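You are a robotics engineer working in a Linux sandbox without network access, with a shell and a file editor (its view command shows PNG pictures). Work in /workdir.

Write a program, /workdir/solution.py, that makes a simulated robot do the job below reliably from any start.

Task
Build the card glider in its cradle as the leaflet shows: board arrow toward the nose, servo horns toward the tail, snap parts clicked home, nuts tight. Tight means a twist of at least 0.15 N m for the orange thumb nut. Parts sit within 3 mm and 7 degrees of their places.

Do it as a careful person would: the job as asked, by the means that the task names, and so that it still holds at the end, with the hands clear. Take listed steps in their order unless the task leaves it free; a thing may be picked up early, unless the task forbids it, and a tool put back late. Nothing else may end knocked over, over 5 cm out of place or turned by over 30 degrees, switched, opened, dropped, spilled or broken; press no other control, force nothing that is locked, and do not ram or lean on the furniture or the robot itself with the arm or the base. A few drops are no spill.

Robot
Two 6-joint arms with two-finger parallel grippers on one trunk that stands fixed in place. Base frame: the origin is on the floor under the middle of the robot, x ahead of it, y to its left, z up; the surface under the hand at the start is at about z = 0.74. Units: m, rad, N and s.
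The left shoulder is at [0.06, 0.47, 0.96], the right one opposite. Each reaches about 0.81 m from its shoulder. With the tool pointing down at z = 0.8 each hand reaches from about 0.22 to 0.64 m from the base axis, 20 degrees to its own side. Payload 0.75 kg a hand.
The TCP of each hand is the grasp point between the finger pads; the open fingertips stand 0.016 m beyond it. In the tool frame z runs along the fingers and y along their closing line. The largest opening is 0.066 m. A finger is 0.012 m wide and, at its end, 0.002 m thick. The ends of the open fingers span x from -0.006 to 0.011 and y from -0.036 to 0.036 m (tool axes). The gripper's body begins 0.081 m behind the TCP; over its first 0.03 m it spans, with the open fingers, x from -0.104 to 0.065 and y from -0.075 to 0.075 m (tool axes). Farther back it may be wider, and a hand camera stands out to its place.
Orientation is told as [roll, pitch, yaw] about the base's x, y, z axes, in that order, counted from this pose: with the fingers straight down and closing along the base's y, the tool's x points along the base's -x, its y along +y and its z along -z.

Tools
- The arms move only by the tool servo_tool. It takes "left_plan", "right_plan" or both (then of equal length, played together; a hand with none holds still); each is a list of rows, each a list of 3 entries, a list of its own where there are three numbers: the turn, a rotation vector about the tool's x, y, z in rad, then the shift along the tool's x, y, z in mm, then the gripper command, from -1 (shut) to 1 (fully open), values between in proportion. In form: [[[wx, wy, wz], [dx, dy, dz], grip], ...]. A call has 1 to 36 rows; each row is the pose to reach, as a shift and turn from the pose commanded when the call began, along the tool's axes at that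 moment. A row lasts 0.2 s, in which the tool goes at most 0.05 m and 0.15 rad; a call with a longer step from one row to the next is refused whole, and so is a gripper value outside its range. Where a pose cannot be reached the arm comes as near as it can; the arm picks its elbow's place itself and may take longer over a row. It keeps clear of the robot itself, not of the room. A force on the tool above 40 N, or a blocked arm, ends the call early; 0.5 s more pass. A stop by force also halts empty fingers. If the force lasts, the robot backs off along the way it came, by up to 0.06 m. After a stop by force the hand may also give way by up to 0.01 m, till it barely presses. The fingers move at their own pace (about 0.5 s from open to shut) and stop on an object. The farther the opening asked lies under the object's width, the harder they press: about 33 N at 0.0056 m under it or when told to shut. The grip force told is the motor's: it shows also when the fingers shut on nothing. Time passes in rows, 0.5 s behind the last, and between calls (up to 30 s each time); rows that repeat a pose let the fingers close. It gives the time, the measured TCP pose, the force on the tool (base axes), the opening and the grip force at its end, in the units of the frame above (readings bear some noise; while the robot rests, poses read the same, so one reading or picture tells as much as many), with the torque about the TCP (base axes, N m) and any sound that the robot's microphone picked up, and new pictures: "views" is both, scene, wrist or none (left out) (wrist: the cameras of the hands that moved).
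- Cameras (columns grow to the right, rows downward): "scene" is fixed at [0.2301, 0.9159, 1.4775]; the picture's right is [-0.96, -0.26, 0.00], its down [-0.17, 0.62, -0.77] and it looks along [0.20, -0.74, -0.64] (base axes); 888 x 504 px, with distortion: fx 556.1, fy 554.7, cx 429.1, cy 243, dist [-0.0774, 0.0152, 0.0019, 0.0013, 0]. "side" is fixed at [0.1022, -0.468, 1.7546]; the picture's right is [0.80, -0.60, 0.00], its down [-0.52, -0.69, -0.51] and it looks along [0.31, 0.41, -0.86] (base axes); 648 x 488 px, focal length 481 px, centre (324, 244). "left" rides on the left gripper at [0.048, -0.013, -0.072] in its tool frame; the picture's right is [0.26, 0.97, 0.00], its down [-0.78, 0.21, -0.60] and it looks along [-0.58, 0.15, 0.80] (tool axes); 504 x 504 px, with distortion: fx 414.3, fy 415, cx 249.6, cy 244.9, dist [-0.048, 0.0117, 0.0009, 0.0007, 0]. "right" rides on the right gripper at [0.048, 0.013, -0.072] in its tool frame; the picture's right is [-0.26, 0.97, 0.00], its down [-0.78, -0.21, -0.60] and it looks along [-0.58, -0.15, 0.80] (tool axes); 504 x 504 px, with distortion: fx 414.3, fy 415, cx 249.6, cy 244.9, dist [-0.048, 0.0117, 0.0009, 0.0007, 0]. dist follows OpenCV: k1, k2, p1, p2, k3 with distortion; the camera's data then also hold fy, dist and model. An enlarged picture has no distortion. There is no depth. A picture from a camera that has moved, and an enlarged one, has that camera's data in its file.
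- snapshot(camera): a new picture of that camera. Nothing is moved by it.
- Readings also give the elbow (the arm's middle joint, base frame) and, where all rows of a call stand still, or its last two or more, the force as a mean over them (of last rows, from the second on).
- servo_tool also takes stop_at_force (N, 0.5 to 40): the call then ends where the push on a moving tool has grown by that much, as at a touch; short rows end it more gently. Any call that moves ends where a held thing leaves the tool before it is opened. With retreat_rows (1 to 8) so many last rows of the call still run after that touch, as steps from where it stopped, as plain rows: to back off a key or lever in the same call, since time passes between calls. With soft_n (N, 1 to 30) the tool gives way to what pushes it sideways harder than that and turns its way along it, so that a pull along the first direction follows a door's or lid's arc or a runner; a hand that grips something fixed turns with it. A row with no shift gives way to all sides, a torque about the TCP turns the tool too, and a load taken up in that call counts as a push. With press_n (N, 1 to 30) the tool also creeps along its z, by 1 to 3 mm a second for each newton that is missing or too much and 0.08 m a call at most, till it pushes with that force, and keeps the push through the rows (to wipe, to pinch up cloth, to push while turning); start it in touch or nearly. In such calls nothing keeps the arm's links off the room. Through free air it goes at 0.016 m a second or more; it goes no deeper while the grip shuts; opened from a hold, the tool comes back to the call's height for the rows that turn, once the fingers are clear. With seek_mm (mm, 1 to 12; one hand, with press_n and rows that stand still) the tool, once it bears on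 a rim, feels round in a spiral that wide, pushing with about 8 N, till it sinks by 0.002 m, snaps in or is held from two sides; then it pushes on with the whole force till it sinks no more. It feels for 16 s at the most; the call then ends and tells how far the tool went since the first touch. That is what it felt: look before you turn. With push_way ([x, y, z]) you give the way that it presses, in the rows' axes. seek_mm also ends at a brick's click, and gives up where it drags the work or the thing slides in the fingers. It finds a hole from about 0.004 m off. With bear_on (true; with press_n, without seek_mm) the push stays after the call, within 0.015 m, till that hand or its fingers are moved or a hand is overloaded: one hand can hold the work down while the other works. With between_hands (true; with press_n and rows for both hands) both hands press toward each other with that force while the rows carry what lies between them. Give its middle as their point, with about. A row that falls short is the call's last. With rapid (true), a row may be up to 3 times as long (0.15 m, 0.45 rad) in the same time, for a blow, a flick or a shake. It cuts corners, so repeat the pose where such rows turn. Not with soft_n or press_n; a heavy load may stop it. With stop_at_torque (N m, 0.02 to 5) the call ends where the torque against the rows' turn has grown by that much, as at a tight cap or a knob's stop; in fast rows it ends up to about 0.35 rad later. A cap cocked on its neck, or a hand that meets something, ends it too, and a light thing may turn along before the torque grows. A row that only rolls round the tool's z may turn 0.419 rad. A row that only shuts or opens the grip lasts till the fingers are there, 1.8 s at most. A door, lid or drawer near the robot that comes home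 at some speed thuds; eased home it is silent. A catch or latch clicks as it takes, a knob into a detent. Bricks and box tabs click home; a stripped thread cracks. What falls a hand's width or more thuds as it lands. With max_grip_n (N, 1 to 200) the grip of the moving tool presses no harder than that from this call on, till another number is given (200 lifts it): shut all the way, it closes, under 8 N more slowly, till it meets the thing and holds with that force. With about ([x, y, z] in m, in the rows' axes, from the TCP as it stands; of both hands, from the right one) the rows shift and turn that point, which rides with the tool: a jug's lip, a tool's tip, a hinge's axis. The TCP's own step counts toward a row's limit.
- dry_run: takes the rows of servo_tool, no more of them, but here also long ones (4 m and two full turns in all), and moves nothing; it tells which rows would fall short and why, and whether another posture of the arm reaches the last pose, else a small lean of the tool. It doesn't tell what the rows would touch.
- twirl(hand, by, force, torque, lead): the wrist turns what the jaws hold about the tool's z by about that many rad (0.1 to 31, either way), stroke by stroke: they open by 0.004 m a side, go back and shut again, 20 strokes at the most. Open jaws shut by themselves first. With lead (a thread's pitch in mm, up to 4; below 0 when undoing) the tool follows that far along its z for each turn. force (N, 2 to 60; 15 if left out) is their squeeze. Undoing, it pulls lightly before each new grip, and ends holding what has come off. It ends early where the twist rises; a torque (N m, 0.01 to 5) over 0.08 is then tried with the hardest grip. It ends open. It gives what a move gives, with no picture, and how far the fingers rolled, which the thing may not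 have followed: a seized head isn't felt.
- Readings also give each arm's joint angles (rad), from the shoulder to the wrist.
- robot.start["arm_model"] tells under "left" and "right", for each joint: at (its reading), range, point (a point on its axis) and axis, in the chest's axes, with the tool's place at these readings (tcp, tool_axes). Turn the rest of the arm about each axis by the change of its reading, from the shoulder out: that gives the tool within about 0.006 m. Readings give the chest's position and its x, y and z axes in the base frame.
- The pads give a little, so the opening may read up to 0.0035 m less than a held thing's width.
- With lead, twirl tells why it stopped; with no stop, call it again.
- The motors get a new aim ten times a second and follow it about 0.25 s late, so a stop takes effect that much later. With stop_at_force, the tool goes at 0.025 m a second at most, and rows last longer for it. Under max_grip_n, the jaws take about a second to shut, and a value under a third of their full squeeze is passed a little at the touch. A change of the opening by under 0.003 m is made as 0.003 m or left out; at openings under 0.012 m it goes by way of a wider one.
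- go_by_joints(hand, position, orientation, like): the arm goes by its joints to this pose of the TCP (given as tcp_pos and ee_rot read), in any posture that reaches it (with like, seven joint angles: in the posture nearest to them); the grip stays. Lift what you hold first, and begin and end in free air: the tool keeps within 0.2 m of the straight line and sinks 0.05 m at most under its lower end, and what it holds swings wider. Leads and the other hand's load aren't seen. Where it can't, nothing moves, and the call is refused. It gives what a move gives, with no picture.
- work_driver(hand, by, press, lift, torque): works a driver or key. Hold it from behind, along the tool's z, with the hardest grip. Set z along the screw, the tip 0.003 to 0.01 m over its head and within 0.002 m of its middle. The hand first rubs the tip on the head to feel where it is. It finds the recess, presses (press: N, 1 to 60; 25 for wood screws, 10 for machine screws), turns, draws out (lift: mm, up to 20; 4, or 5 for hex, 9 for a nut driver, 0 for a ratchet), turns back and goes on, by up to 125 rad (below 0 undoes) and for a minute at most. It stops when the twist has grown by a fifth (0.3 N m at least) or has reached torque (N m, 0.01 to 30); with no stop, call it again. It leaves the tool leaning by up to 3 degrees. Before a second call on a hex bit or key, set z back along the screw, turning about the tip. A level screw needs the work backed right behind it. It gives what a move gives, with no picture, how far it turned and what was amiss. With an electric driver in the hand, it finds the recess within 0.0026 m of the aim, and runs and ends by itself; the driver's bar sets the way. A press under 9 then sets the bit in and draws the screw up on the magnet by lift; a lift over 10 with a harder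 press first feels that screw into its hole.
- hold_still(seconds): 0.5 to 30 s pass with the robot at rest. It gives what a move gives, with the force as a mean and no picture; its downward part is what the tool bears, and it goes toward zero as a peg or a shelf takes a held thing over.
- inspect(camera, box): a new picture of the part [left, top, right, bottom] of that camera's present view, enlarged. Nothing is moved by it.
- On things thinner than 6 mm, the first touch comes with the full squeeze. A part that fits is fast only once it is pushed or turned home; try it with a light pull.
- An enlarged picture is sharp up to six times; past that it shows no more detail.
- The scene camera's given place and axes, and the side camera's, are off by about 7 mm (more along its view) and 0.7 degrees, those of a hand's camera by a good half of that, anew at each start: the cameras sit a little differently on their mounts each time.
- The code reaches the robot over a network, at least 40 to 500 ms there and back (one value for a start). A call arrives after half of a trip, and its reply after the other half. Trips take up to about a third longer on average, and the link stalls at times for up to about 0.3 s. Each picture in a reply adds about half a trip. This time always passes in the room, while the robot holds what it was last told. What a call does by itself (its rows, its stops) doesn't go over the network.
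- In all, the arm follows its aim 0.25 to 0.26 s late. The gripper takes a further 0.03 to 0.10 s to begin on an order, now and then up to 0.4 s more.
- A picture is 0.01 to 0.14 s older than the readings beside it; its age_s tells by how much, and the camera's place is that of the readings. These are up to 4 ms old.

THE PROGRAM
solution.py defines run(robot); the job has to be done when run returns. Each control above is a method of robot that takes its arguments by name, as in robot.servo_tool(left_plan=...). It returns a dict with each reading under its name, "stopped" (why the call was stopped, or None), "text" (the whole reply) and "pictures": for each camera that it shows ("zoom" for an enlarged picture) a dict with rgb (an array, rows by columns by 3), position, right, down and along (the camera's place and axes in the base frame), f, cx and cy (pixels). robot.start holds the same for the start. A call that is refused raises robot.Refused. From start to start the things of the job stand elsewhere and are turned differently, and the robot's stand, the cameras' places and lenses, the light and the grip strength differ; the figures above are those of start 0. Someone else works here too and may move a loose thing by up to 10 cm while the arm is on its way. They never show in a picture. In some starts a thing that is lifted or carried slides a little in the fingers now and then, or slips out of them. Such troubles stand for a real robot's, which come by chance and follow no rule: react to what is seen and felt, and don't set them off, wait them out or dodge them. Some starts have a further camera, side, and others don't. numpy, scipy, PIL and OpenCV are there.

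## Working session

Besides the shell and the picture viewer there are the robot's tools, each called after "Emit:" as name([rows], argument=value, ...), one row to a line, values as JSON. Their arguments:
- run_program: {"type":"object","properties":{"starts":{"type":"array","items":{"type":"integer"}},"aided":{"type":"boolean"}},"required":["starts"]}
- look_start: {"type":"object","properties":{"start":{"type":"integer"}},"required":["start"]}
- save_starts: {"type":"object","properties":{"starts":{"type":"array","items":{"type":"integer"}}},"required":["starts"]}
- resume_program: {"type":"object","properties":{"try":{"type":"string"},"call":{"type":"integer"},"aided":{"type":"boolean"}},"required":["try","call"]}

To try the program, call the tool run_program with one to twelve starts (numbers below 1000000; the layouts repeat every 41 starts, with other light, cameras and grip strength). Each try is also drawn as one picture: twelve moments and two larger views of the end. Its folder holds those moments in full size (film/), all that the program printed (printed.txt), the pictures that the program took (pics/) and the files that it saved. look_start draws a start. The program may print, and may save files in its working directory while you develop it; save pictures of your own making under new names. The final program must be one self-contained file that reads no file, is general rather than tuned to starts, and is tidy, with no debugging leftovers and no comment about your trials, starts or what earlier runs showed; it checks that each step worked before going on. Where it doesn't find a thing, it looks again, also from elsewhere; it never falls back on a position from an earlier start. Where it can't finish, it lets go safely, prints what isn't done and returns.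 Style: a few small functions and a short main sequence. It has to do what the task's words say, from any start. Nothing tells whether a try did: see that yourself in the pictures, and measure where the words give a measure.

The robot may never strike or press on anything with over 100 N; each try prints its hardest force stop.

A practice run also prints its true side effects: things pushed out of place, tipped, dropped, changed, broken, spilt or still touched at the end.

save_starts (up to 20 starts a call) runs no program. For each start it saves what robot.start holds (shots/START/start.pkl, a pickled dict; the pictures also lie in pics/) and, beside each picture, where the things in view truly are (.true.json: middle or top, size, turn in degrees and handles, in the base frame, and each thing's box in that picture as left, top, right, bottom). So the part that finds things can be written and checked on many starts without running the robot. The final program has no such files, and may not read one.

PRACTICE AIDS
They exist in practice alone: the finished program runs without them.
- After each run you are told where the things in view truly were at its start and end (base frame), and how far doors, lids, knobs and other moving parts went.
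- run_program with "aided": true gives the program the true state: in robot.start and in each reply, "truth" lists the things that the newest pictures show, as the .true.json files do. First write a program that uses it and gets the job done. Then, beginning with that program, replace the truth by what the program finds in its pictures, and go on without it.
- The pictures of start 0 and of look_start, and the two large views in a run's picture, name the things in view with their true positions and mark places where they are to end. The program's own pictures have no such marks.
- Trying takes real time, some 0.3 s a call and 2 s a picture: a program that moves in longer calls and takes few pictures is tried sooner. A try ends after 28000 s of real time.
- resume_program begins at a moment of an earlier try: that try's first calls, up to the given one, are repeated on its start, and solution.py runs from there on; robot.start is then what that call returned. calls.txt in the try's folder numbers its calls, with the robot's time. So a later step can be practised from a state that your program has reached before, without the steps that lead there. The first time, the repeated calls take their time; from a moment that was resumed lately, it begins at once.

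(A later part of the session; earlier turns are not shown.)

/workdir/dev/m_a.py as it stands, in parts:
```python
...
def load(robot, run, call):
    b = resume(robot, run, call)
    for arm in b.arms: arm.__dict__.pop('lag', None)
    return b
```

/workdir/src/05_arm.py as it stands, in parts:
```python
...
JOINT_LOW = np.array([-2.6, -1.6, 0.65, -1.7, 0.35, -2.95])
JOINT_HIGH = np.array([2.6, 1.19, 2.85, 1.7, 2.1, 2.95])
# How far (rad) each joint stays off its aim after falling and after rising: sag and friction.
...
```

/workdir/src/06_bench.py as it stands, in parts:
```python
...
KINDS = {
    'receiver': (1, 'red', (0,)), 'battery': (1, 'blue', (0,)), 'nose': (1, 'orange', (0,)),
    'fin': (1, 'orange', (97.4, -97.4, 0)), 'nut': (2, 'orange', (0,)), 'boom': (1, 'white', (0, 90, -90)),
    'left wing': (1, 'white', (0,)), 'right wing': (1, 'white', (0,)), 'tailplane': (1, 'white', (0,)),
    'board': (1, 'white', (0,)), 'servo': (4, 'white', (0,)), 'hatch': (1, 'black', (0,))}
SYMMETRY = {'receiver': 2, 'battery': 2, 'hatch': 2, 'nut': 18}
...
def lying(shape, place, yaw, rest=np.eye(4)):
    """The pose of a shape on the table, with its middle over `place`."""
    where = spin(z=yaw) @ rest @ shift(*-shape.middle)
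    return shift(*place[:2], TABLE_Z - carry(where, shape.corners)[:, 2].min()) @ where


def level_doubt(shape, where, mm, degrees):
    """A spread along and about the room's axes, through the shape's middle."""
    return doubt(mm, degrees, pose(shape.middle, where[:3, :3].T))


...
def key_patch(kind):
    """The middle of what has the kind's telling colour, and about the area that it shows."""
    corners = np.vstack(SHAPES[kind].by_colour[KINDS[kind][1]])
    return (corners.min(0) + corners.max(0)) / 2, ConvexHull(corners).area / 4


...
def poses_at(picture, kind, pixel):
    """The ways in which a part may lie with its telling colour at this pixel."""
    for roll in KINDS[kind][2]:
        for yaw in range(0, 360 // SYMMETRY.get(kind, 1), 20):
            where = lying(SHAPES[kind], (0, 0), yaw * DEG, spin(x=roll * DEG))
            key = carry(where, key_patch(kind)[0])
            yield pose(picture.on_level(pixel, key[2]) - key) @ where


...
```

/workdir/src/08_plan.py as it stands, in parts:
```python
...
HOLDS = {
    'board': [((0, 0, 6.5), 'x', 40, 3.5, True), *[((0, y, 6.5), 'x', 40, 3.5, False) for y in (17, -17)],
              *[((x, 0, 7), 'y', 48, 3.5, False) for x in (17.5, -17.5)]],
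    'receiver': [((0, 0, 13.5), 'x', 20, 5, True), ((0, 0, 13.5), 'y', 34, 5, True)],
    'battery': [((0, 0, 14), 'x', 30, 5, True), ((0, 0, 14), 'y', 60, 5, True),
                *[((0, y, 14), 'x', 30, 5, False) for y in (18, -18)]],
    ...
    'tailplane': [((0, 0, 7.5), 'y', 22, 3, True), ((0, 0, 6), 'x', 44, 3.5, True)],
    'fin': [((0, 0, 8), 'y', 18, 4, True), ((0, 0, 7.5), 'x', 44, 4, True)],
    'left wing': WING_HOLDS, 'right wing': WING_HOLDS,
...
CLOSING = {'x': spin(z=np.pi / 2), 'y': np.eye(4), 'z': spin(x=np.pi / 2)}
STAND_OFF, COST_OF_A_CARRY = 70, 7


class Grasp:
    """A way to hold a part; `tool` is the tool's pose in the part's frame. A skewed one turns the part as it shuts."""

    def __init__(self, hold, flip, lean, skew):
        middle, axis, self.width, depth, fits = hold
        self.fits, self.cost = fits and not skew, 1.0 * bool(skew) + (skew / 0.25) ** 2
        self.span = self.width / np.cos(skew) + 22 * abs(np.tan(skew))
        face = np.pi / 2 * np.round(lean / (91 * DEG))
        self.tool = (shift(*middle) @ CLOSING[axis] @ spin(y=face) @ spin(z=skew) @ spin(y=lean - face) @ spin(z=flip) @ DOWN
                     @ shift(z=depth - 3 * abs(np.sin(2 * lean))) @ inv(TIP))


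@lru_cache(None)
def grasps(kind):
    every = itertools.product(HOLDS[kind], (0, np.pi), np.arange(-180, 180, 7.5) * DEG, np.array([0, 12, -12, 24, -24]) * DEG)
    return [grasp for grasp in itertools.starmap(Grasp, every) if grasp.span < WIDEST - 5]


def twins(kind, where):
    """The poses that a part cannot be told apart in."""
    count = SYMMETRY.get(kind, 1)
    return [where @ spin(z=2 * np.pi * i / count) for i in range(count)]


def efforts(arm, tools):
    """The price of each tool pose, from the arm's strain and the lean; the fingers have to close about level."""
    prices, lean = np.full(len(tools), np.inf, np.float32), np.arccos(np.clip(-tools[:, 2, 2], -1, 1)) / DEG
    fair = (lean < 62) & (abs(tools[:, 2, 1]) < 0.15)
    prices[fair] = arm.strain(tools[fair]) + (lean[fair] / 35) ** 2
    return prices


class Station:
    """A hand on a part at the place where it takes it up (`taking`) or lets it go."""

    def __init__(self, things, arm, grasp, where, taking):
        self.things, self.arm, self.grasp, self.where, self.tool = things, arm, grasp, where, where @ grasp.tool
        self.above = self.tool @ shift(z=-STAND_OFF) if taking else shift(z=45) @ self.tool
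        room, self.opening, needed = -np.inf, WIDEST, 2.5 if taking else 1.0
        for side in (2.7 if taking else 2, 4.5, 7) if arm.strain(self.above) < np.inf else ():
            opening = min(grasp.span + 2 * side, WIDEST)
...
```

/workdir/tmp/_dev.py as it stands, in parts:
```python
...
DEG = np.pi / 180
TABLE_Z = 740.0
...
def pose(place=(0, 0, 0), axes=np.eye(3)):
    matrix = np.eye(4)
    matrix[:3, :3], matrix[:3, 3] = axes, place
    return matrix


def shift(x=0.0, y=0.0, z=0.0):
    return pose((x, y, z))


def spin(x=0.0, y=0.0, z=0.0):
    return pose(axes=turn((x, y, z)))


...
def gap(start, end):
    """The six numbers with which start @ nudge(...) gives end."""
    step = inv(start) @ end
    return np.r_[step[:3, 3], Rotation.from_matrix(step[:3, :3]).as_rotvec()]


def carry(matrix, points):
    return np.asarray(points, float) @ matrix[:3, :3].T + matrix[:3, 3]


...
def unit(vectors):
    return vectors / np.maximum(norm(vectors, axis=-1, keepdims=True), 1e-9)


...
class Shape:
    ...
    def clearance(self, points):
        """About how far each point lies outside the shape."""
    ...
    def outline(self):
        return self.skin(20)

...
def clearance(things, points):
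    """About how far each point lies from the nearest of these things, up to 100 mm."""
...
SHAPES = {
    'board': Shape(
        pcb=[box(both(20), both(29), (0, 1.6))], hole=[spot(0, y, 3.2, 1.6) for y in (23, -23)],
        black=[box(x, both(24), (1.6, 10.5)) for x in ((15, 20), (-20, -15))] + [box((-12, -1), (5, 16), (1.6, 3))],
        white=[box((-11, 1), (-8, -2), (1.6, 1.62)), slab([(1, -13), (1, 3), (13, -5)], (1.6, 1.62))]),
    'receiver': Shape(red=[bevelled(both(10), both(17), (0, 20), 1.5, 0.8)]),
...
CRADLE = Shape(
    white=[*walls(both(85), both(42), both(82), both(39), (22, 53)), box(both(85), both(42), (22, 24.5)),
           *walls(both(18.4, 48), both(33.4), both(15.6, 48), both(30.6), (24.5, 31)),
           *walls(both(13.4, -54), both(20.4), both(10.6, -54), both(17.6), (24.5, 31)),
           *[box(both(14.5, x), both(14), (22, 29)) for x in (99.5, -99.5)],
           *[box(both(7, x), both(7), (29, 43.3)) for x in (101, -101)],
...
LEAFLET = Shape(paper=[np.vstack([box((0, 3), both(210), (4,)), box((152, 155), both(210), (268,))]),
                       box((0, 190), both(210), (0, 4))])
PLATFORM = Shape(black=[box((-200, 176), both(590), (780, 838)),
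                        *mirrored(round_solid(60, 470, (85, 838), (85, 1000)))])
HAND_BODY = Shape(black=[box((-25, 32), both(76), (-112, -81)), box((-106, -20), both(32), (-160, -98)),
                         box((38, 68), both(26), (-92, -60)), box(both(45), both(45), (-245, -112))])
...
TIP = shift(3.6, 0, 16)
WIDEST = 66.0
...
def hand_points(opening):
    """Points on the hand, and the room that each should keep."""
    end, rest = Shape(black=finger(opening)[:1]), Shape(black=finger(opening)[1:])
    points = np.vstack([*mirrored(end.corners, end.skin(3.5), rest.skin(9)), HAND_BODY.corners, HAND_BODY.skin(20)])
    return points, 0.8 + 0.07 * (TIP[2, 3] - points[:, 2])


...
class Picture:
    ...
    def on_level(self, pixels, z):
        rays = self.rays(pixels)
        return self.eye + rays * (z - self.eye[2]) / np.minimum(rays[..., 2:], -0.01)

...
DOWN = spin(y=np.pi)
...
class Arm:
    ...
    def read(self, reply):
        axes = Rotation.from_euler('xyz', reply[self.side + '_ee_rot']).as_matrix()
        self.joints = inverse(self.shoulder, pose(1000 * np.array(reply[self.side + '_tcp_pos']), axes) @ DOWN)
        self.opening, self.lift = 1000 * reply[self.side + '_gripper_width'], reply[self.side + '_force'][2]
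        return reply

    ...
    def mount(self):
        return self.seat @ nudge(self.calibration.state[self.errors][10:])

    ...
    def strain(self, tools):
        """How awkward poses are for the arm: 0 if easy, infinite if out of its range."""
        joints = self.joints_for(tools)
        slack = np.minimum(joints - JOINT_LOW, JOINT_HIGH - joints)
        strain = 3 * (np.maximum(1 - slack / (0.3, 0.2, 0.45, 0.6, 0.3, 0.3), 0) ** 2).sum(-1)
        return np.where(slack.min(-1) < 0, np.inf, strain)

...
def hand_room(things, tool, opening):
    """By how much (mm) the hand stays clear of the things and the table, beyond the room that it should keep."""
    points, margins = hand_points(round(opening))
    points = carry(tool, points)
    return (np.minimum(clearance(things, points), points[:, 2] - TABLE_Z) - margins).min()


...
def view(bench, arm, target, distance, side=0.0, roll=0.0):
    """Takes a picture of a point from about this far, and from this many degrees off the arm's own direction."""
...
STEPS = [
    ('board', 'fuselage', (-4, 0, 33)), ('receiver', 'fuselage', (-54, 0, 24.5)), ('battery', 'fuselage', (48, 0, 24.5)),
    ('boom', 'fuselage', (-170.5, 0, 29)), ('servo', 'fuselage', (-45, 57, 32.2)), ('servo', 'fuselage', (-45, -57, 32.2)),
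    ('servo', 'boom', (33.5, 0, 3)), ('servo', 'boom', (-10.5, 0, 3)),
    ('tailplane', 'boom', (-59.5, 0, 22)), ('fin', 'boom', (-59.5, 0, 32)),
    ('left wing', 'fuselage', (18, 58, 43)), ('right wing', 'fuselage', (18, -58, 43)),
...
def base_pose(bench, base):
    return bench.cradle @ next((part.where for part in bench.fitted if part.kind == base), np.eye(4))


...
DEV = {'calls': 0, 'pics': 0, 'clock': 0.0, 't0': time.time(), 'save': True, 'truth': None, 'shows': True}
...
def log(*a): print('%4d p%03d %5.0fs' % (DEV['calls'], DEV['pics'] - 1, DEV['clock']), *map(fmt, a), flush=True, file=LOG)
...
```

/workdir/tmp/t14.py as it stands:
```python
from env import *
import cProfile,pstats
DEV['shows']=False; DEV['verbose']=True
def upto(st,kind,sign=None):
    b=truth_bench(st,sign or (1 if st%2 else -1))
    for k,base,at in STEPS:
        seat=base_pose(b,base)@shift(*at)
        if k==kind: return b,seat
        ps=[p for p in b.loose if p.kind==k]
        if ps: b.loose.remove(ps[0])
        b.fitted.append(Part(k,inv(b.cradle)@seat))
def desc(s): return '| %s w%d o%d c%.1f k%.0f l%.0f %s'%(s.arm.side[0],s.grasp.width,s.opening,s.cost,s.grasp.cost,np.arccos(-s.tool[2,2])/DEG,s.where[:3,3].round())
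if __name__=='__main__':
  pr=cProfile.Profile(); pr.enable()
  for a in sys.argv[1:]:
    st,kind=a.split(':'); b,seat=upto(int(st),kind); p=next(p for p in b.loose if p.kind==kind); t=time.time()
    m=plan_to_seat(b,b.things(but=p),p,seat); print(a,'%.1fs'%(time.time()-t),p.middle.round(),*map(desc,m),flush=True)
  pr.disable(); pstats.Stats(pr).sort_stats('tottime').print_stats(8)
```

View /workdir/tmp/a.png

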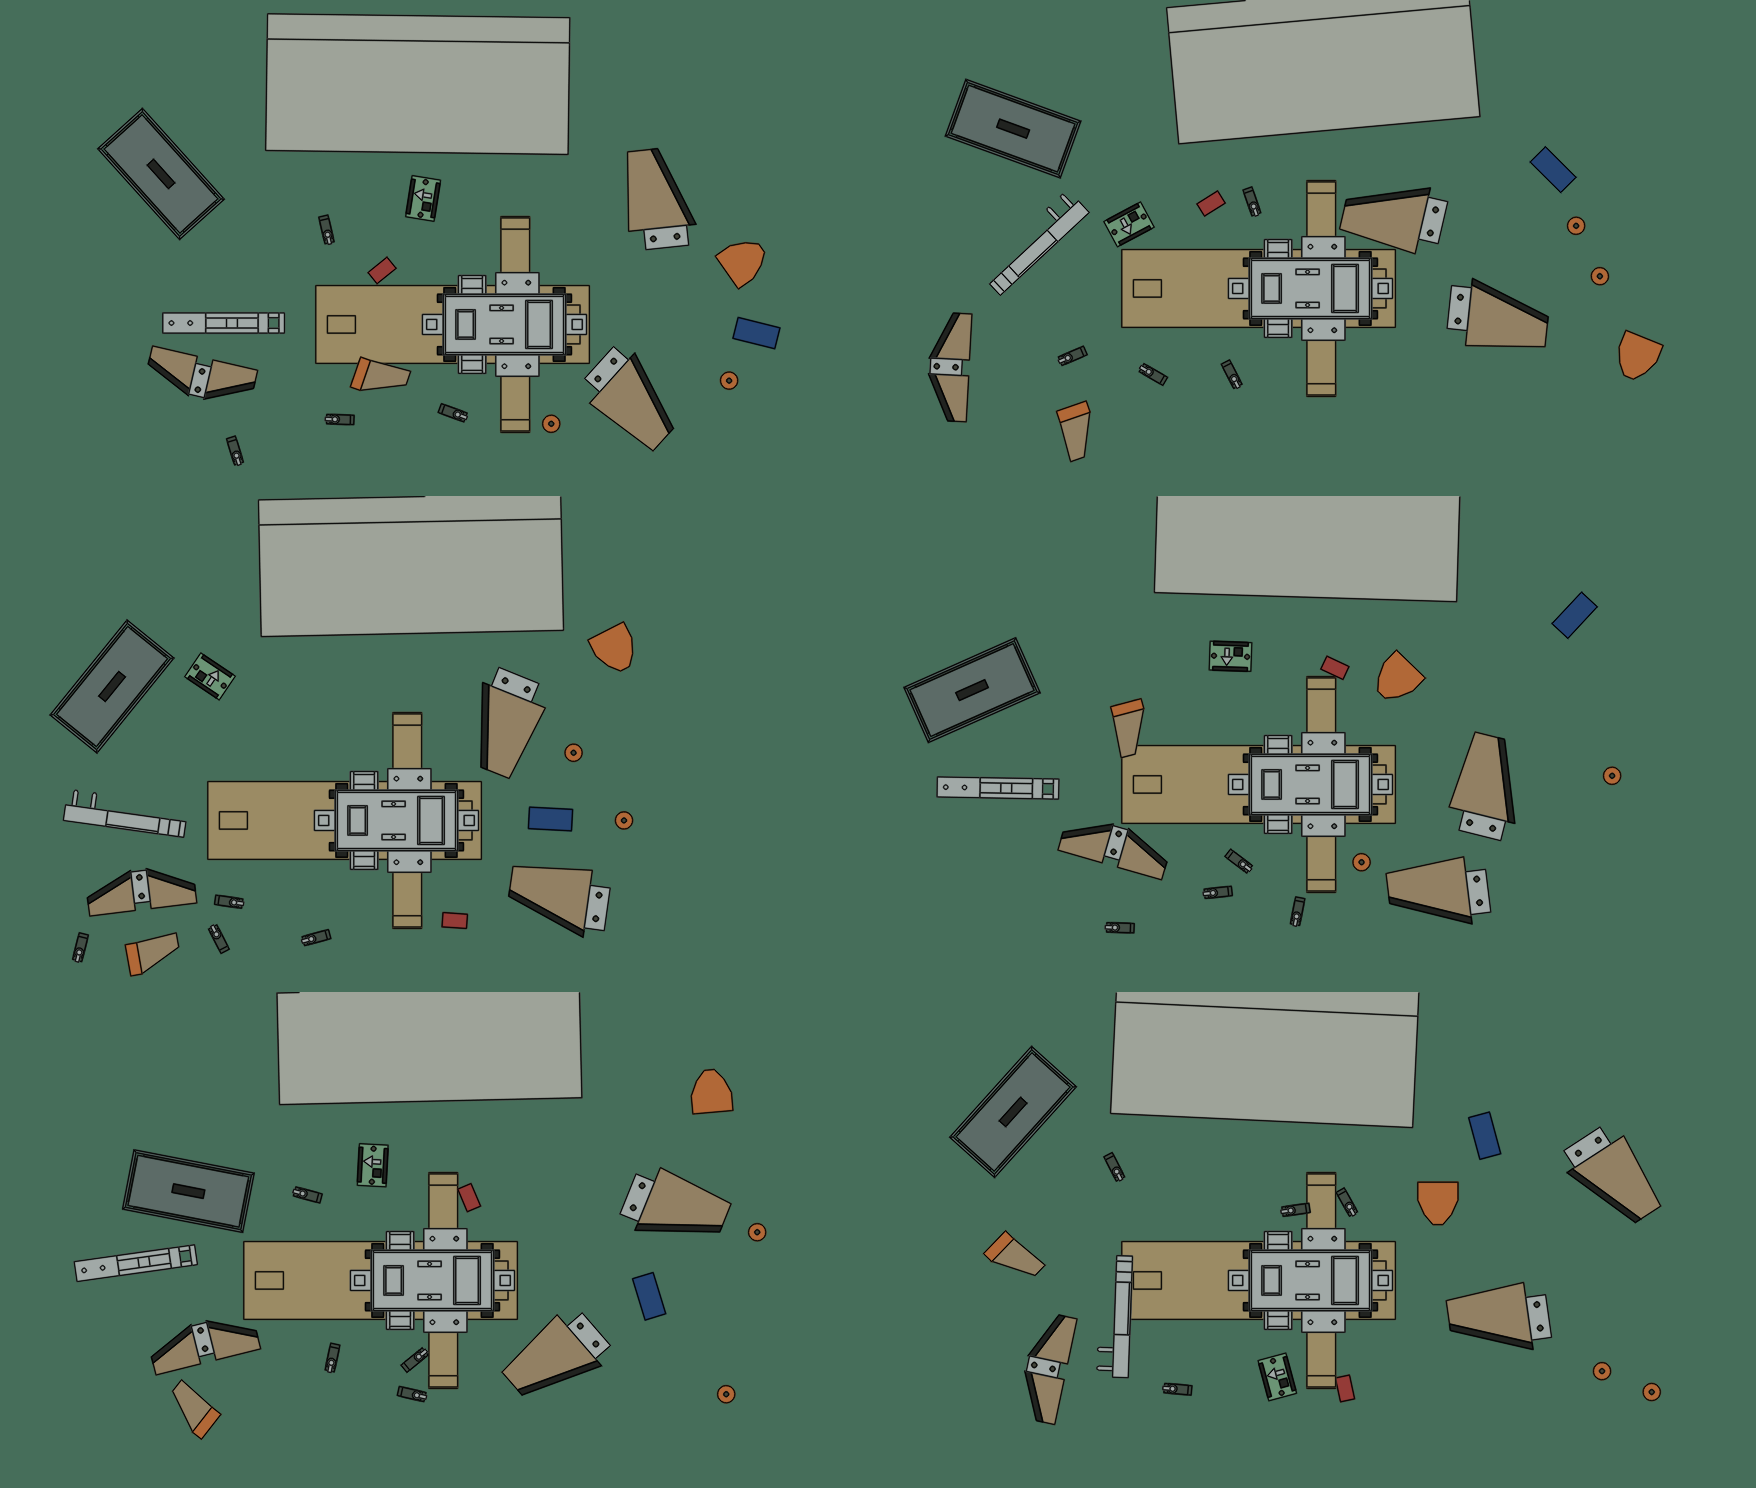

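```bash
cd /workdir && python - <<'EOF'
import glob,re,pickle
for f in sorted(glob.glob('runs/01[1-8]_*/log.txt')):
    L=[l for l in open(f) if '>>' not in l or 'snap' in l]
    for i,l in enumerate(L):
        m=re.search(r'HOME (board|hatch|nose|boom|battery|receiver)',l)
        if m:
            j=i-1; out=[]
            while j>0 and 'lined up' not in L[j] and len(out)<13:
                z=re.search(r'(enter|push \d+|slide) \[\S+ \S+ (\S+) .*?(\S+)\]$',L[j].strip())
                out.append('%s:%s/%s'%(z[1].replace('enter','e').replace('push ','p').replace('slide','s'),z[2][:-1],z[3]) if z else L[j].split()[3][:4]); j-=1
            print(f[5:15],m[1],' '.join(out[::-1]),'=>',' '.join(l.split()[5:10]))
s=pickle.load(open('shots/0/start.pkl','rb'))
print([j['range'] for j in s['arm_model']['left']['joints']] if 'joints' in s['arm_model']['left'] else s['arm_model']['left'])
EOF
```

```text
018_start1 hatch e:5.2/2.0 e:4.8/3.4 e:3.7/3.5 e:2.6/3.5 e:2.6/4.7 e:2.3/4.4 s:1.9/6.3 p5:1.0/6.8 p10:0.8/11.9 p15:0.6/15.5 p20:0.5/20.6 >> p25:-0.3/24.6 => True 30 [-0.43 -1.19 0.05
018_start1 nose e:13.1/23.7 e:13.0/25.6 e:12.9/26.1 e:12.8/26.9 e:12.6/25.8 e:12.5/26.6 wigg e:-3.4/8.5 p5:-3.5/5.8 p10:-4.0/10.8 p15:-5.1/14.6 >> p20:-5.5/18.3 => True 25 [0.28 0.02 -5.52
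018_start2 hatch e:5.8/1.8 e:4.4/1.9 e:4.3/2.6 e:3.6/4.4 e:3.4/4.8 e:2.6/3.7 e:1.5/4.9 s:1.0/6.2 p5:0.3/6.8 p10:0.1/13.4 p15:0.0/15.9 >> p20:-0.9/20.4 => True 25 [-0.04 0.71 -0.83
018_start2 nose e:15.7/3.3 e:14.5/2.2 e:14.1/4.8 e:11.6/3.5 s:7.5/2.5 s:1.6/3.7 s:1.4/5.5 p5:1.3/5.6 p10:1.2/12.5 p15:1.0/17.2 p20:0.9/20.7 >> p25:0.0/26.5 => True 30 [-0.03 -0.18 0.24
018_start6 nose e:17.2/4.1 e:15.1/3.2 e:13.8/2.9 e:11.5/3.0 s:6.9/3.2 s:2.3/5.2 s:2.2/5.6 s:2.1/9.9 p5:1.9/8.5 p10:1.7/12.5 p15:1.4/16.7 >> p20:0.8/19.7 => True 25 [0.33 -0.38 1.00
{'at': [0.89745, 0.23736, 0.0, 1.27444, -0.00157, 1.64445, 0.89553], 'range': [[-3.05433, 3.05433], [-1.81514, 1.22173], [0.0, 0.0], [0.03491, 3.10669], [-3.05433, 3.05433], [-1.8326, 2.19911], [-3.05433, 3.05433]], 'point': [[0.06, 0.47, -0.0481], [0.06, 0.47, 0.0], [0.06, 0.47, 0.0], [0.1401, 0.3696, 0.2776], [0.2646, 0.2136, 0.2894], [0.3268, 0.1355, 0.2953], [0.326, 0.1368, 0.1905]], 'axis': [[0.0, 0.0, -1.0], [0.7817, 0.6236, 0.0], [0.0, 0.0, 0.0], [0.7817, 0.6236, 0.0], [-0.6226, 0.7804, -0.0589], [0.7816, 0.6237, 0.0016], [0.0078, -0.0124, 0.9999]], 'slides': [False, False, False, False, False, False, False], 'tcp': [0.3254, 0.138, 0.0956], 'tool_axes': [[-1.0, 0.001, 0.007], [0.0011, 0.9999, 0.0124], [-0.007, 0.0124, -0.9999]]}
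```

```bash
cd /workdir && cp -r src tmp/src_before_rework && python - <<'EOF'
s=open('src/08_plan.py').read()
a=s.index("class Grasp:")
head=s[:a]
head=head.replace("""    'receiver': [((0, 0, 13.5), 'x', 20, 5, True), ((0, 0, 13.5), 'y', 34, 5, True)],""",
"""    'receiver': [((0, 0, 13.5), 'x', 20, 5, True), ((0, 0, 13.5), 'y', 34, 5, True),
                 *[((0, y, 15), 'x', 20, 3.5, False) for y in (12, -12)]],""")
head=head.replace("""    'fin': [((0, 0, 8), 'y', 18, 4, True), ((0, 0, 7.5), 'x', 44, 4, True)],""",
"""    'fin': [((0, 0, 8), 'y', 18, 4, True), ((0, 0, 7.5), 'x', 44, 4, True), *[((0, y, 7), 'z', 14, 2.5, False) for y in (6, -6)]],""")
body='''class Grasp:
    """A way to hold a part. `tool` is the tool's pose in the part's frame; `skewed` is that pose before the
    fingers shut, which differs where they turn the part a little as they do."""

    def __init__(self, hold, flip, lean, skew):
        middle, axis, self.width, depth, fits = hold
        self.fits, self.skew, self.cost = fits and not skew, skew, bool(skew) + (skew / 0.25) ** 2 + 0.5 * (not fits)
        self.span = self.width / np.cos(skew) + 22 * abs(np.tan(skew))
        face = np.pi / 2 * np.round(lean / (91 * DEG))
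        self.tool, self.skewed = (shift(*middle) @ CLOSING[axis] @ spin(y=face) @ spin(z=yaw) @ spin(y=lean - face) @ spin(z=flip)
                                  @ DOWN @ shift(z=depth - 3 * abs(np.sin(2 * lean))) @ inv(TIP) for yaw in (0, skew))


@lru_cache(None)
def grasps(kind):
    every = itertools.product(HOLDS[kind], (0, np.pi), np.arange(-180, 180, 7.5) * DEG, np.array([0, 12, -12, 24, -24]) * DEG)
    return [grasp for grasp in itertools.starmap(Grasp, every) if grasp.span < WIDEST - 5]


def twins(kind, where):
    """The poses that a part cannot be told apart in."""
    count = SYMMETRY.get(kind, 1)
    return [where @ spin(z=2 * np.pi * i / count) for i in range(count)]


def efforts(arm, tools):
    """The price of each tool pose, from the arm's strain and the lean; the fingers have to close about level."""
    prices, lean = np.full(len(tools), np.inf, np.float32), np.arccos(np.clip(-tools[:, 2, 2], -1, 1)) / DEG
    fair = (lean < 62) & (abs(tools[:, 2, 1]) < 0.27)
    prices[fair] = arm.strain(tools[fair]) + (lean[fair] / 35) ** 2 + (tools[fair, 2, 1] / 0.2) ** 2
    return prices


def squint(arm, tools, target):
    """The price of having a target off the middle of the hand camera's view."""
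    cameras = tools @ arm.mount()
    return 3 * (1 - (unit(target - cameras[:, :3, 3]) * cameras[:, :3, 2]).sum(1))


def crowding(room):
    return np.where(room < -1.5, np.inf, 1.5 * (1 - np.minimum(room, 1)) ** 2)


class Relief:
    """A coarse map of how high things stand on the table, for a first guess at the hand's room."""

    def __init__(self, things):
        heights = np.full((128, 160), TABLE_Z, np.float32)
        for shape, where in things:
            points = carry(where, shape.points)
            np.maximum.at(heights, self.cells(points), points[:, 2])
        self.heights = cv2.dilate(heights, np.ones((3, 3)))

    @staticmethod
    def cells(points):
        return np.clip(points[..., 0] // 10, 0, 127).astype(int), np.clip(points[..., 1] // 10 + 80, 0, 159).astype(int)

    def room(self, tools):
        points = tools[:, :3, :3] @ HAND_BODY.outline[::3].T + tools[:, :3, 3:]
        margins = 0.8 + 0.07 * (TIP[2, 3] - HAND_BODY.corners[:, 2])
        over_table = (tools[:, 2, :3] @ HAND_BODY.corners.T + tools[:, 2, 3:] - TABLE_Z - margins).min(1)
        return np.minimum(over_table, (points[:, 2] - self.heights[self.cells(points.swapaxes(1, 2))]).min(1) - 8)


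class Station:
    """A hand on a part at a place where it takes the part up, stands it on the table or seats it."""

    def __init__(self, things, arm, grasp, where, taking, seating=False):
        self.things, self.arm, self.grasp, self.where = things, arm, grasp, where
        self.tool = where @ (grasp.skewed if taking else grasp.tool)
        self.above = shift(z=45) @ self.tool if seating else self.tool @ shift(z=-STAND_OFF)
        room, self.opening, needed = -np.inf, WIDEST, 2.5 if taking else 1.0
        for side in (2.7 if taking else 2, 4.5, 7) if arm.strain(self.above) < np.inf else ():
            opening = min((grasp.span if taking else grasp.width) + 2 * side, WIDEST)
            wider = min(self.room(opening), side - needed, 1)
            if wider < max(room, -1.5):
                break
            room, self.opening = wider, opening
        self.cost = crowding(room)

    def room(self, opening):
        room = np.inf
        for share in (0, 0.2, 0.5):
            if room > -1.5:
                room = min(room, hand_room(self.things, pose(share * (self.above - self.tool)[:3, 3]) @ self.tool, opening))
        return room


def free_spots(things, part):
    """Poses on free table, at places that lie well apart: upright, resting as now, and about to fall upright."""
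    places = np.array(list(itertools.product(range(250, 620, 20), range(-480, 640, 20), [TABLE_Z + 5])))
    room, chosen, spots = clearance(things, places), [], []
    for place in places[np.argsort(-room, kind='stable')[:(room > 28).sum()]]:
        if all(norm(place - other) > 70 for other in chosen):
            chosen.append(place)
    rests = [np.eye(4)]
    if part.where[2, 2] < 0.8:
        rest = max(rests_of(part.kind), key=lambda rest: rest[2, :3] @ part.where[2, :3])
        rests += [rest, spin(*7.5 * DEG * unit(np.cross(rest[2, :3], (0, 0, 1))))]
    for rest, yaw in itertools.product(rests, range(0, 360 // SYMMETRY.get(part.kind, 1), 30)):
        where = lying(part.shape, (0, 0), yaw * DEG, rest)
        points = carry(where, part.shape.outline)[None] + np.array(chosen)[:, None] * (1, 1, 0)
        room = np.minimum(clearance(things, points.reshape(-1, 3)).reshape(len(chosen), -1), points[..., 0] - 200).min(1)
        spots += [shift(*place[:2]) @ where for place in np.array(chosen)[room > 18]]
    return spots


def best_route(costs, starts, ends):
    """The cheapest series of (taking, pose, hand) from a start to an end, given costs[taking, pose, hand]."""
    to_go, layers = np.where(ends, 0, np.inf).astype(np.float32), []
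    while len(layers) < 4 and COST_OF_A_CARRY * (len(layers) + 1) < min([np.inf] + [total.min() for total, _, _ in layers]):
        leaving = costs[0] + to_go[:, None]
        taking = costs[1] + (leaving.min(0) + COST_OF_A_CARRY)
        to_go = taking.min(1)
        layers.append((to_go[:starts], leaving, taking))
    carries = np.argmin([total.min() for total, _, _ in layers]) + 1
    at, route = layers[carries - 1][0].argmin(), []
    for _, leaving, taking in layers[:carries][::-1] if layers[carries - 1][0][at] < np.inf else ():
        hand = taking[at].argmin()
        route.append((1, at, hand))
        at = leaving[:, hand].argmin()
        route.append((0, at, hand))
    return route


def plan(bench, part, seats=(), spots=(), in_view=None):
    """The stations at which a part is in turn taken and let go on its way to one of the seats, if need be by way
    of spots on the table; without seats, to one of the spots. Empty if there is no way."""
    things, starts, every = bench.things(but=part), twins(part.kind, part.where), grasps(part.kind)
    poses, roles = [*starts, *seats, *spots], np.repeat(['start', 'seat', 'spot'], [len(starts), len(seats), len(spots)])
    held, skewed = (np.array([getattr(grasp, name) for grasp in every]) for name in ('tool', 'skewed'))
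    prices = np.array([np.hstack([efforts(arm, where @ (skewed if role == 'start' else held)) for arm in bench.arms])
                       for where, role in zip(poses, roles)])
    hands = list(itertools.product(bench.arms, every))
    for i in np.flatnonzero(roles == 'seat'):
        prices[i] += np.hstack([squint(arm, poses[i] @ held, in_view) for arm in bench.arms])
        prices[i, [not grasp.fits for _, grasp in hands]] = np.inf
    prices[np.ix_(prices[roles == 'start'].min(0) < np.inf, [])] if False else None
    reached = prices < np.inf
    useful = np.flatnonzero((reached.sum(0) > 1) & (reached[roles == 'start'].any(0) | [not grasp.skew for _, grasp in hands]))
    hands, held, prices = [hands[i] for i in useful], held[useful % len(every)], prices[:, useful]
    costs, relief = np.array([prices, prices + [grasp.cost for _, grasp in hands]], np.float32), Relief(things)
    costs[0, roles == 'start'], costs[1, roles == 'seat'] = np.inf, np.inf
    costs[1][np.ix_(roles == 'spot', [grasp.skew != 0 for _, grasp in hands])] = np.inf
    prices, known = costs.copy(), {}
    for i in np.flatnonzero(roles == 'spot'):
        possible = costs[0, i] < np.inf
        costs[:, i, possible] += crowding(relief.room(poses[i] @ held[possible]))
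    while hands:
        route = best_route(costs, len(starts), roles == ('seat' if seats else 'spot'))
        if all(key in known for key in route):
            log('plan', part.kind, costs.shape, len(known)) if DEV.get('verbose') else None  #D
            return [known[key] for key in route]
        for key in set(route) - set(known):
            known[key] = Station(things, *hands[key[2]], poses[key[1]], key[0], roles[key[1]] == 'seat')
            known[key].cost += prices[key]
            costs[key] = known[key].cost
    return []


def total_cost(stations):
    return sum(station.cost + COST_OF_A_CARRY / 2 for station in stations) or np.inf


def plan_to_seat(bench, part, seat, in_view):
    """Goes straight to the seat where that is easy, else by way of the table."""
    direct = plan(bench, part, twins(part.kind, seat), (), in_view)
    if total_cost(direct) < 2 * COST_OF_A_CARRY + 2:
        return direct
    return plan(bench, part, twins(part.kind, seat), free_spots(bench.things(but=part), part), in_view)


'''
body=body.replace("    prices[np.ix_(prices[roles == 'start'].min(0) < np.inf, [])] if False else None\n","")
open('src/08_plan.py','w').write(head+body)
s=open('src/06_bench.py').read()
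s=s.replace('''def level_doubt(''','''def rests_of(kind):
    return [spin(x=roll * DEG) for roll in KINDS[kind][2]]


def level_doubt(''')
s=s.replace('''    for roll in KINDS[kind][2]:
        for yaw in range(0, 360 // SYMMETRY.get(kind, 1), 20):
            where = lying(SHAPES[kind], (0, 0), yaw * DEG, spin(x=roll * DEG))
            key = carry(where, key_patch(kind)[0])
            yield pose(picture.on_level(pixel, key[2]) - key) @ where
''','''    for rest, yaw in itertools.product(rests_of(kind), range(0, 360 // SYMMETRY.get(kind, 1), 20)):
        where = lying(SHAPES[kind], (0, 0), yaw * DEG, rest)
        key = carry(where, key_patch(kind)[0])
        yield pose(picture.on_level(pixel, key[2]) - key) @ where
''')
open('src/06_bench.py','w').write(s)
s=open('tmp/t14.py').read()
s=s.replace("plan_to_seat(b,b.things(but=p),p,seat)","plan_to_seat(b,p,seat,carry(base_pose(b,dict((k,x) for k,x,_ in STEPS)[kind]),(0,0,20)))")
s=s.replace("s.grasp.cost,np","s.grasp.skew/DEG,np")
open('tmp/t14.py','w').write(s)
EOF
timeout 400 dev/py tmp/t14.py 2:fin 0:fin 1:fin 3:fin 28:fin 0:boom "0:left wing" 7:receiver 27:receiver | cut -c1-360
```

```text
   0 p-01     0s plan fin (2, 2, 8) 16
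   0 p-01     0s plan fin (2, 1635, 585) 642
2:fin 23.9s [334. 132. 750.] | l w14 o34 c5.7 k24 l37 [344. 167. 749.] | l w14 o28 c1.6 k24 l38 [454. 508. 751.] | l w44 o58 c1.6 k0 l45 [454. 508. 751.] | l w44 o48 c5.9 k0 l53 [410. 190. 801.]
   0 p-01     0s plan fin (2, 1706, 592) 4
0:fin 10.7s [489. 471. 746.] | l w44 o58 c3.4 k0 l45 [512. 498. 751.] | l w44 o58 c1.7 k0 l45 [452. 575. 741.] | l w44 o58 c0.0 k0 l0 [452. 575. 741.] | l w44 o48 c0.4 k0 l8 [460. 290. 801.]
   0 p-01     0s plan fin (2, 2, 3) 6
   0 p-01     0s plan fin (2, 1465, 569) 40
1:fin 8.3s [271. 310. 746.] | l w44 o58 c0.2 k0 l15 [258. 343. 751.] | l w44 o58 c0.2 k0 l15 [472. 616. 751.] | l w44 o58 c1.6 k0 l45 [472. 616. 751.] | l w44 o58 c6.4 k0 l53 [410. 240. 801.]
   0 p-01     0s plan fin (2, 1707, 495) 14
3:fin 7.4s [261. 382. 747.] | l w44 o58 c0.1 k0 l13 [295. 392. 753.] | l w44 o58 c0.2 k0 l15 [412. 476. 751.] | l w44 o58 c1.6 k0 l45 [412. 476. 751.] | l w44 o58 c1.7 k0 l45 [412. 445. 741.] | l w18 o32 c0.5 k0 l8 [412. 445. 741.] | l w18 o32 c0.0 k0 l0 [460. 290. 801.]
   0 p-01     0s plan fin (2, 1666, 480) 44
28:fin 9.0s [224. 447. 746.] | l w14 o28 c1.5 k0 l24 [216. 482. 751.] | l w14 o28 c0.9 k0 l24 [448. 576. 751.] | l w44 o58 c1.6 k0 l45 [448. 576. 751.] | l w44 o58 c1.7 k0 l45 [452. 615. 741.] | l w44 o58 c0.0 k0 l0 [452. 615. 741.] | l w44 o48 c0.5 k0 l8 [410. 340. 801.]
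   0 p-01     0s plan boom (2, 471, 832) 4
0:boom 7.4s [410. 332. 754.] | l w32 o46 c1.6 k0 l37 [409. 310. 754.] | l w32 o46 c1.7 k0 l45 [470. 557. 742.] | l w28 o42 c0.5 k0 l8 [470. 557. 742.] | l w28 o42 c0.2 k0 l0 [460. 230. 769.]
   0 p-01     0s plan left wing (2, 350, 163) 7
0:left wing 2.7s [ 601. -358.  745.] | r w60 o66 c1.7 k0 l8 [ 645. -325.  740.] | r w60 o66 c0.4 k0 l8 [ 266. -125.  740.] | l w60 o66 c0.4 k0 l23 [ 266. -125.  740.] | l w60 o66 c1.1 k0 l23 [518.  42. 783.]
   0 p-01     0s plan receiver (2, 4, 24) 8
   0 p-01     0s plan receiver (2, 251, 284) 25
7:receiver 3.6s [622.  26. 750.]
   0 p-01     0s plan receiver (2, 4, 36) 32
   0 p-01     0s plan receiver (2, 258, 346) 208
27:receiver 7.1s [575.   9. 750.]
         5926219 function calls (5926078 primitive calls) in 80.162 seconds

   Ordered by: internal time
   List reduced from 378 to 8 due to restriction <8>

   ncalls  tottime  percall  cumtime  percall filename:lineno(function)
       18   10.588    0.588   74.987    4.166 /workdir/tmp/_dev.py:1170(plan)
    20130   10.434    0.001   10.776    0.001 /workdir/tmp/_dev.py:545(inverse)
   321746    9.571    0.000    9.571    0.000 {method 'reduce' of 'numpy.ufunc' objects}
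     9811    5.663    0.001    6.561    0.001 /workdir/tmp/_dev.py:1098(cells)
    40224    5.227    0.000    5.881    0.000 /workdir/tmp/_dev.py:618(offsets)
    32478    5.115    0.000   11.774    0.000 /workdir/tmp/_dev.py:177(clearance)
     9487    3.445    0.000   10.394    0.001 /workdir/tmp/_dev.py:1102(room)
    19062    3.352    0.000   24.509    0.001 /workdir/tmp/_dev.py:1070(efforts)
```

```bash
cd /workdir && cat > tmp/t10.py <<'EOF'
sys_path=__import__('sys').path.insert(0,'/workdir/tmp')
from t14 import *
NAME={id(v):k for k,v in SHAPES.items()}; NAME.update({id(CRADLE):'cradle',id(LEAFLET):'leaflet',id(PLATFORM):'platform'})
for a in sys.argv[1:]:
    st,kind=a.split(':'); b,seat=upto(int(st),kind); p=next(p for p in b.loose if p.kind==kind); things=b.things(but=p); out=[]
    for w in twins(kind,p.where)[:2]:
      for arm in b.arms:
        for g in grasps(kind):
            tool=w@g.skewed; e=efforts(arm,tool[None])[0]
            if e<np.inf:
                s=Station(things,arm,g,w,True); o=g.span+5.4; pts,mg=hand_points(round(o)); P=carry(tool,pts)
                rooms=[((clearance([t],P)-mg).min(),NAME[id(t[0])],pts[(clearance([t],P)-mg).argmin()].round(),P[(clearance([t],P)-mg).argmin()].round()) for t in things]+[((P[:,2]-740-mg).min(),'table',0,0)]
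                out.append((min(rooms,key=lambda r:r[0]),arm.side,g.width,round(g.skew/DEG),round(np.arccos(-tool[2,2])/DEG),round(float(e),1),float(s.cost),arm.strain(s.above)))
    print(a,len(out))
    for o in sorted(out,key=lambda o:-o[0][0])[:14:2]: print('  ',o)
EOF
timeout 300 dev/py tmp/t10.py 27:receiver 7:receiver | sed 's/np.float64//g; s/array//g' | cut -c1-200
```

```text
27:receiver 128
   (((-3.7291697771342944), 'cradle', ([ 18.,  39., -29.]), ([531.,  12., 782.])), 'right', 20, 24, 38, 6.6, inf, (0.67))
   (((-4.3489519095284255), 'cradle', ([  9.,  35., -22.]), ([531.,  14., 779.])), 'right', 20, 24, 38, 4.2, inf, (1.14))
   (((-4.869995858298481), 'cradle', ([  6.,  32., -12.]), ([530.,  15., 777.])), 'right', 20, 24, 30, 5.6, inf, (0.08))
   (((-5.029881043609119), 'cradle', ([  1.,  34., -15.]), ([528.,  15., 781.])), 'right', 20, 24, 38, 2.8, inf, (1.63))
   (((-6.129436359355743), 'cradle', ([-19., -38., -35.]), ([524.,  16., 781.])), 'right', 20, 12, 37, 7.0, inf, (1.56))
   (((-7.155949167841505), 'cradle', ([ -7., -32., -19.]), ([524.,  16., 779.])), 'right', 20, 12, 30, 6.3, inf, (1.68))
   (((-7.156484429068935), 'cradle', ([ 12.,  31., -15.]), ([528.,  17., 777.])), 'right', 20, 12, 30, 6.0, inf, (0.11))
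7:receiver 16
   (((-7.8383453950703), 'cradle', ([ 68., -26., -92.]), ([523., 100., 783.])), 'left', 34, -24, 45, 6.2, inf, (inf))
   (((-8.550002307564556), 'cradle', ([ 68., -26., -92.]), ([502.,  53., 783.])), 'left', 34, 0, 45, 6.0, inf, (2.9))
   (((-12.456891088592792), 'cradle', ([ 48., -26., -92.]), ([508.,  44., 777.])), 'left', 34, -12, 53, 7.5, inf, (1.95))
   (((-12.558346365621835), 'cradle', ([ -72.,   32., -110.]), ([505., 112., 788.])), 'left', 34, -24, 45, 6.1, inf, (inf))
   (((-15.582943725152205), 'cradle', ([-106.,   32.,  -98.]), ([466.,  63., 755.])), 'left', 34, 0, 45, 5.8, inf, (inf))
   (((-16.58409633395831), 'table', 0, 0), 'left', 34, -12, 61, 10.5, inf, (inf))
   (((-20.35411451445819), 'table', 0, 0), 'left', 34, -12, 53, 7.3, inf, (2.24))
```

```bash
cd /workdir && python - <<'EOF'
s=open('src/08_plan.py').read()
a=s.index("class Grasp:"); b=s.index("def twins(")
s=s[:a]+'''# A hand may also come at a part turned or tilted by these angles; the fingers square the part up as they shut.
SKEWS = np.array(list(itertools.product((0, 12, -12, 24, -24), (0, 13, -13)))) * DEG
SKEW_COSTS = SKEWS.any(1) + ((SKEWS / (0.25, 0.2)) ** 2).sum(1)


class Grasp:
    """A way to hold a part: `tool` is the tool's pose in the part's frame, `skewed` are its poses for the SKEWS."""

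    def __init__(self, hold, flip, lean):
        middle, axis, self.width, depth, self.fits = hold
        face = np.pi / 2 * np.round(lean / (91 * DEG))
        hand = spin(y=lean - face) @ spin(z=flip) @ DOWN @ shift(z=depth - 3 * abs(np.sin(2 * lean))) @ inv(TIP)
        self.skewed = shift(*middle) @ CLOSING[axis] @ spin(y=face) @ [spin(z=yaw) @ spin(x=tilt) for yaw, tilt in SKEWS] @ hand
        self.tool, self.spans = self.skewed[0], self.width / np.cos(SKEWS[:, 0]) + abs(np.tan(SKEWS)) @ (22, 10)


@lru_cache(None)
def grasps(kind):
    return list(itertools.starmap(Grasp, itertools.product(HOLDS[kind], (0, np.pi), np.arange(-180, 180, 7.5) * DEG)))


'''+s[b:]
a=s.index("class Station:"); b=s.index("    def room(self, opening):")
s=s[:a]+'''class Station:
    """A hand on a part where it takes the part up (with a `skew` number), stands it on the table or seats it."""

    def __init__(self, things, arm, grasp, where, price=0.0, skew=None, seating=False):
        self.things, self.arm, self.grasp, self.where, self.tool = things, arm, grasp, where, where @ grasp.skewed[skew or 0]
        self.above = shift(z=45) @ self.tool if seating else self.tool @ shift(z=-STAND_OFF)
        room, self.opening, needed = -np.inf, WIDEST, 1.0 if skew is None else 2.5
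        for side in (needed + 0.6, 4.5, 7) if arm.strain(self.above) < np.inf else ():
            opening = min(grasp.spans[skew or 0] + 2 * side, WIDEST)
            wider = min(self.room(opening), (opening - grasp.spans[skew or 0]) / 2 - needed, 1)
            if wider < max(room, -1.5):
                break
            room, self.opening = wider, opening
        self.cost = price + crowding(room)

'''+s[b:]
s=s.replace('''def free_spots(''','''def best_taking(things, arm, grasp, where, prices):
    """The cheapest station for taking a part up with a grasp, given the prices of its skews."""
    best = None
    for skew in np.argsort(prices):
        if best is None or prices[skew] < best.cost:
            station = Station(things, arm, grasp, where, prices[skew], skew)
            best = station if best is None or station.cost < best.cost else best
    return best


def free_spots(''')
a=s.index("def plan(bench"); b=s.index("def total_cost(")
s=s[:a]+'''def plan(bench, part, seats=(), spots=(), in_view=None):
    """The stations at which a part is in turn taken and let go on its way to one of the seats, if need be by way
    of spots on the table; without seats, to one of the spots. Empty if there is no way."""
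    things, starts, every = bench.things(but=part), twins(part.kind, part.where), grasps(part.kind)
    poses, roles = [*starts, *seats, *spots], np.repeat(['start', 'seat', 'spot'], [len(starts), len(seats), len(spots)])
    hands, skewed = list(itertools.product(bench.arms, every)), np.array([grasp.skewed for grasp in every])
    by_skew = [np.hstack([efforts(arm, where @ skewed.reshape(-1, 4, 4)) for arm in bench.arms]).reshape(len(hands), -1)
               + SKEW_COSTS for where in starts]
    prices = np.array([*np.min(by_skew, 2), *(np.hstack([efforts(arm, where @ skewed[:, 0]) for arm in bench.arms])
                                              for where in poses[len(starts):])])
    for i in np.flatnonzero(roles == 'seat'):
        prices[i] = 2 * prices[i] + np.hstack([squint(arm, poses[i] @ skewed[:, 0], in_view) for arm in bench.arms])
        prices[i, [not grasp.fits for _, grasp in hands]] = np.inf
    useful = np.flatnonzero((prices < np.inf).sum(0) > 1)
    costs, relief, known = np.array([prices[:, useful]] * 2, np.float32), Relief(things), {}
    costs[0, roles == 'start'], costs[1, roles == 'seat'] = np.inf, np.inf
    for i in np.flatnonzero(roles == 'spot'):
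        possible = costs[0, i] < np.inf
        costs[:, i, possible] += crowding(relief.room(poses[i] @ skewed[useful[possible] % len(every), 0]))
    while len(useful):
        route = best_route(costs, len(starts), roles == ('seat' if seats else 'spot'))
        if all(key in known for key in route):
            log('plan', part.kind, costs.shape, len(known)) if DEV.get('verbose') else None  #D
            return [known[key] for key in route]
        for key in set(route) - set(known):
            i, hand = key[1], useful[key[2]]
            known[key] = (best_taking(things, *hands[hand], poses[i], by_skew[i][hand]) if roles[i] == 'start' else
                          Station(things, *hands[hand], poses[i], prices[i, hand], 0 if key[0] else None, roles[i] == 'seat'))
            costs[key] = known[key].cost
    return []


'''+s[b:]
s=s.replace("+ (lean[fair] / 35) ** 2 + (tools[fair, 2, 1] / 0.2) ** 2","+ (lean[fair] / 35) ** 2 + (tools[fair, 2, 1] / 0.3) ** 2")
s=s.replace("STAND_OFF, COST_OF_A_CARRY = 70, 7\n\n\n","STAND_OFF, COST_OF_A_CARRY = 70, 7\n")
open('src/08_plan.py','w').write(s)
s=open('src/05_arm.py').read()
s=s.replace("2.6, 1.19, 2.85","2.6, 1.205, 2.85")
open('src/05_arm.py','w').write(s)
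s=open('tmp/t14.py').read()
s=s.replace("s.grasp.skew/DEG,np","norm(gap(s.where@s.grasp.tool,s.tool)[3:])/DEG,np")
open('tmp/t14.py','w').write(s)
EOF
timeout 400 dev/py tmp/t14.py 2:fin 0:fin 1:fin 3:fin 28:fin 0:boom "0:left wing" 7:receiver 27:receiver | cut -c1-360 | head -20
```

```text
   0 p-01     0s plan fin (2, 2, 8) 16
   0 p-01     0s plan fin (2, 1635, 324) 150
2:fin 16.2s [334. 132. 750.] | l w14 o25 c2.8 k13 l11 [344. 167. 749.] | l w14 o28 c0.2 k0 l7 [352. 584. 751.] | l w44 o58 c1.6 k0 l45 [352. 584. 751.] | l w44 o58 c1.7 k0 l45 [412. 495. 741.] | l w18 o32 c0.2 k0 l8 [412. 495. 741.] | l w18 o32 c0.0 k0 l0 [410. 190. 801.]
   0 p-01     0s plan fin (2, 1706, 324) 4
0:fin 5.0s [489. 471. 746.] | l w44 o58 c3.4 k0 l45 [512. 498. 751.] | l w44 o58 c1.7 k0 l45 [452. 575. 741.] | l w18 o32 c0.2 k0 l8 [452. 575. 741.] | l w18 o32 c0.0 k0 l0 [460. 290. 801.]
   0 p-01     0s plan fin (2, 2, 6) 12
   0 p-01     0s plan fin (2, 1465, 324) 19
1:fin 5.4s [271. 310. 746.] | l w44 o58 c0.2 k0 l15 [258. 343. 751.] | l w44 o58 c0.2 k0 l15 [412. 496. 751.] | l w44 o58 c1.6 k0 l45 [412. 496. 751.] | l w44 o58 c1.7 k0 l45 [412. 385. 741.] | l w18 o32 c0.2 k0 l8 [412. 385. 741.] | l w18 o32 c0.0 k0 l0 [410. 240. 801.]
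   0 p-01     0s plan fin (2, 2, 3) 6
   0 p-01     0s plan fin (2, 1707, 324) 15
3:fin 5.2s [261. 382. 747.] | l w44 o58 c0.1 k0 l13 [295. 392. 753.] | l w44 o58 c0.2 k0 l15 [412. 476. 751.] | l w44 o58 c1.6 k0 l45 [412. 476. 751.] | l w44 o58 c1.7 k0 l45 [412. 445. 741.] | l w18 o32 c0.2 k0 l8 [412. 445. 741.] | l w18 o32 c0.0 k0 l0 [460. 290. 801.]
   0 p-01     0s plan fin (2, 1666, 324) 24
28:fin 4.7s [224. 447. 746.] | l w14 o28 c0.8 k0 l24 [216. 482. 751.] | l w14 o28 c0.6 k0 l24 [448. 576. 751.] | l w44 o58 c1.6 k0 l45 [448. 576. 751.] | l w44 o58 c1.7 k0 l45 [452. 615. 741.] | l w18 o32 c0.2 k0 l8 [452. 615. 741.] | l w18 o32 c0.0 k0 l0 [410. 340. 801.]
   0 p-01     0s plan boom (2, 471, 524) 4
0:boom 3.1s [410. 332. 754.] | l w32 o46 c1.1 k0 l37 [409. 310. 754.] | l w32 o46 c1.7 k0 l45 [470. 557. 742.] | l w28 o42 c0.2 k0 l8 [470. 557. 742.] | l w28 o42 c0.2 k0 l0 [460. 230. 769.]
   0 p-01     0s plan left wing (2, 350, 136) 11
0:left wing 1.8s [ 601. -358.  745.] | r w60 o66 c2.0 k0 l8 [ 645. -325.  740.] | r w60 o66 c0.4 k0 l8 [ 266. -125.  740.] | l w60 o66 c0.8 k0 l23 [ 266. -125.  740.] | l w60 o66 c2.1 k0 l23 [518.  42. 783.]
   0 p-01     0s plan receiver (2, 4, 36) 32
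   0 p-01     0s plan receiver (2, 251, 272) 42
7:receiver 2.3s [622.  26. 750.]
```

```bash
cd /workdir && python - <<'EOF'
import glob,re,numpy as np
E={'board':7.3,'receiver':6.5,'battery':6.5,'boom':14.3,'servo':19,'tailplane':22,'fin':12,'left':22.3,'right':22.3,'nut':12.3,'hatch':5,'nose':24}
for f in sorted(glob.glob('runs/01[1-8]_*/log.txt')):
    out=[];cur=None
    for l in open(f):
        m=re.search(r'PLAN (\w+)',l)
        if m: cur=[m[1],[]]; out.append(cur)
        z=re.search(r'enter \[\S+ \S+ (\S+) .*?(\S+)\]$',l.strip())
        if z and cur and float(z[1])>E[cur[0]]+1.5: cur[1].append(float(z[2]))
    if out: print(f[5:15],'; '.join('%s %.1f/%.1f'%(k,np.median(v),max(v)) for k,v in out if v))
EOF
```

```text
017_start3 
018_start1 left 3.8/4.9; right 3.2/4.3; hatch 2.7/3.6; nose 13.2/22.5; nut 3.2/5.1
018_start2 left 4.0/4.5; right 3.1/4.3; hatch 2.6/2.6; nut 4.1/4.2
018_start3 servo 4.6/5.0; servo 4.8/5.2
018_start4 servo 4.1/4.3; servo 2.7/3.7
018_start5 servo 3.5/4.0; servo 2.4/2.5
018_start6 left 2.6/3.0; nut 2.5/3.8
018_start7 left 3.0/3.6; nut 4.4/4.5
018_start8 servo 1.7/4.4
```

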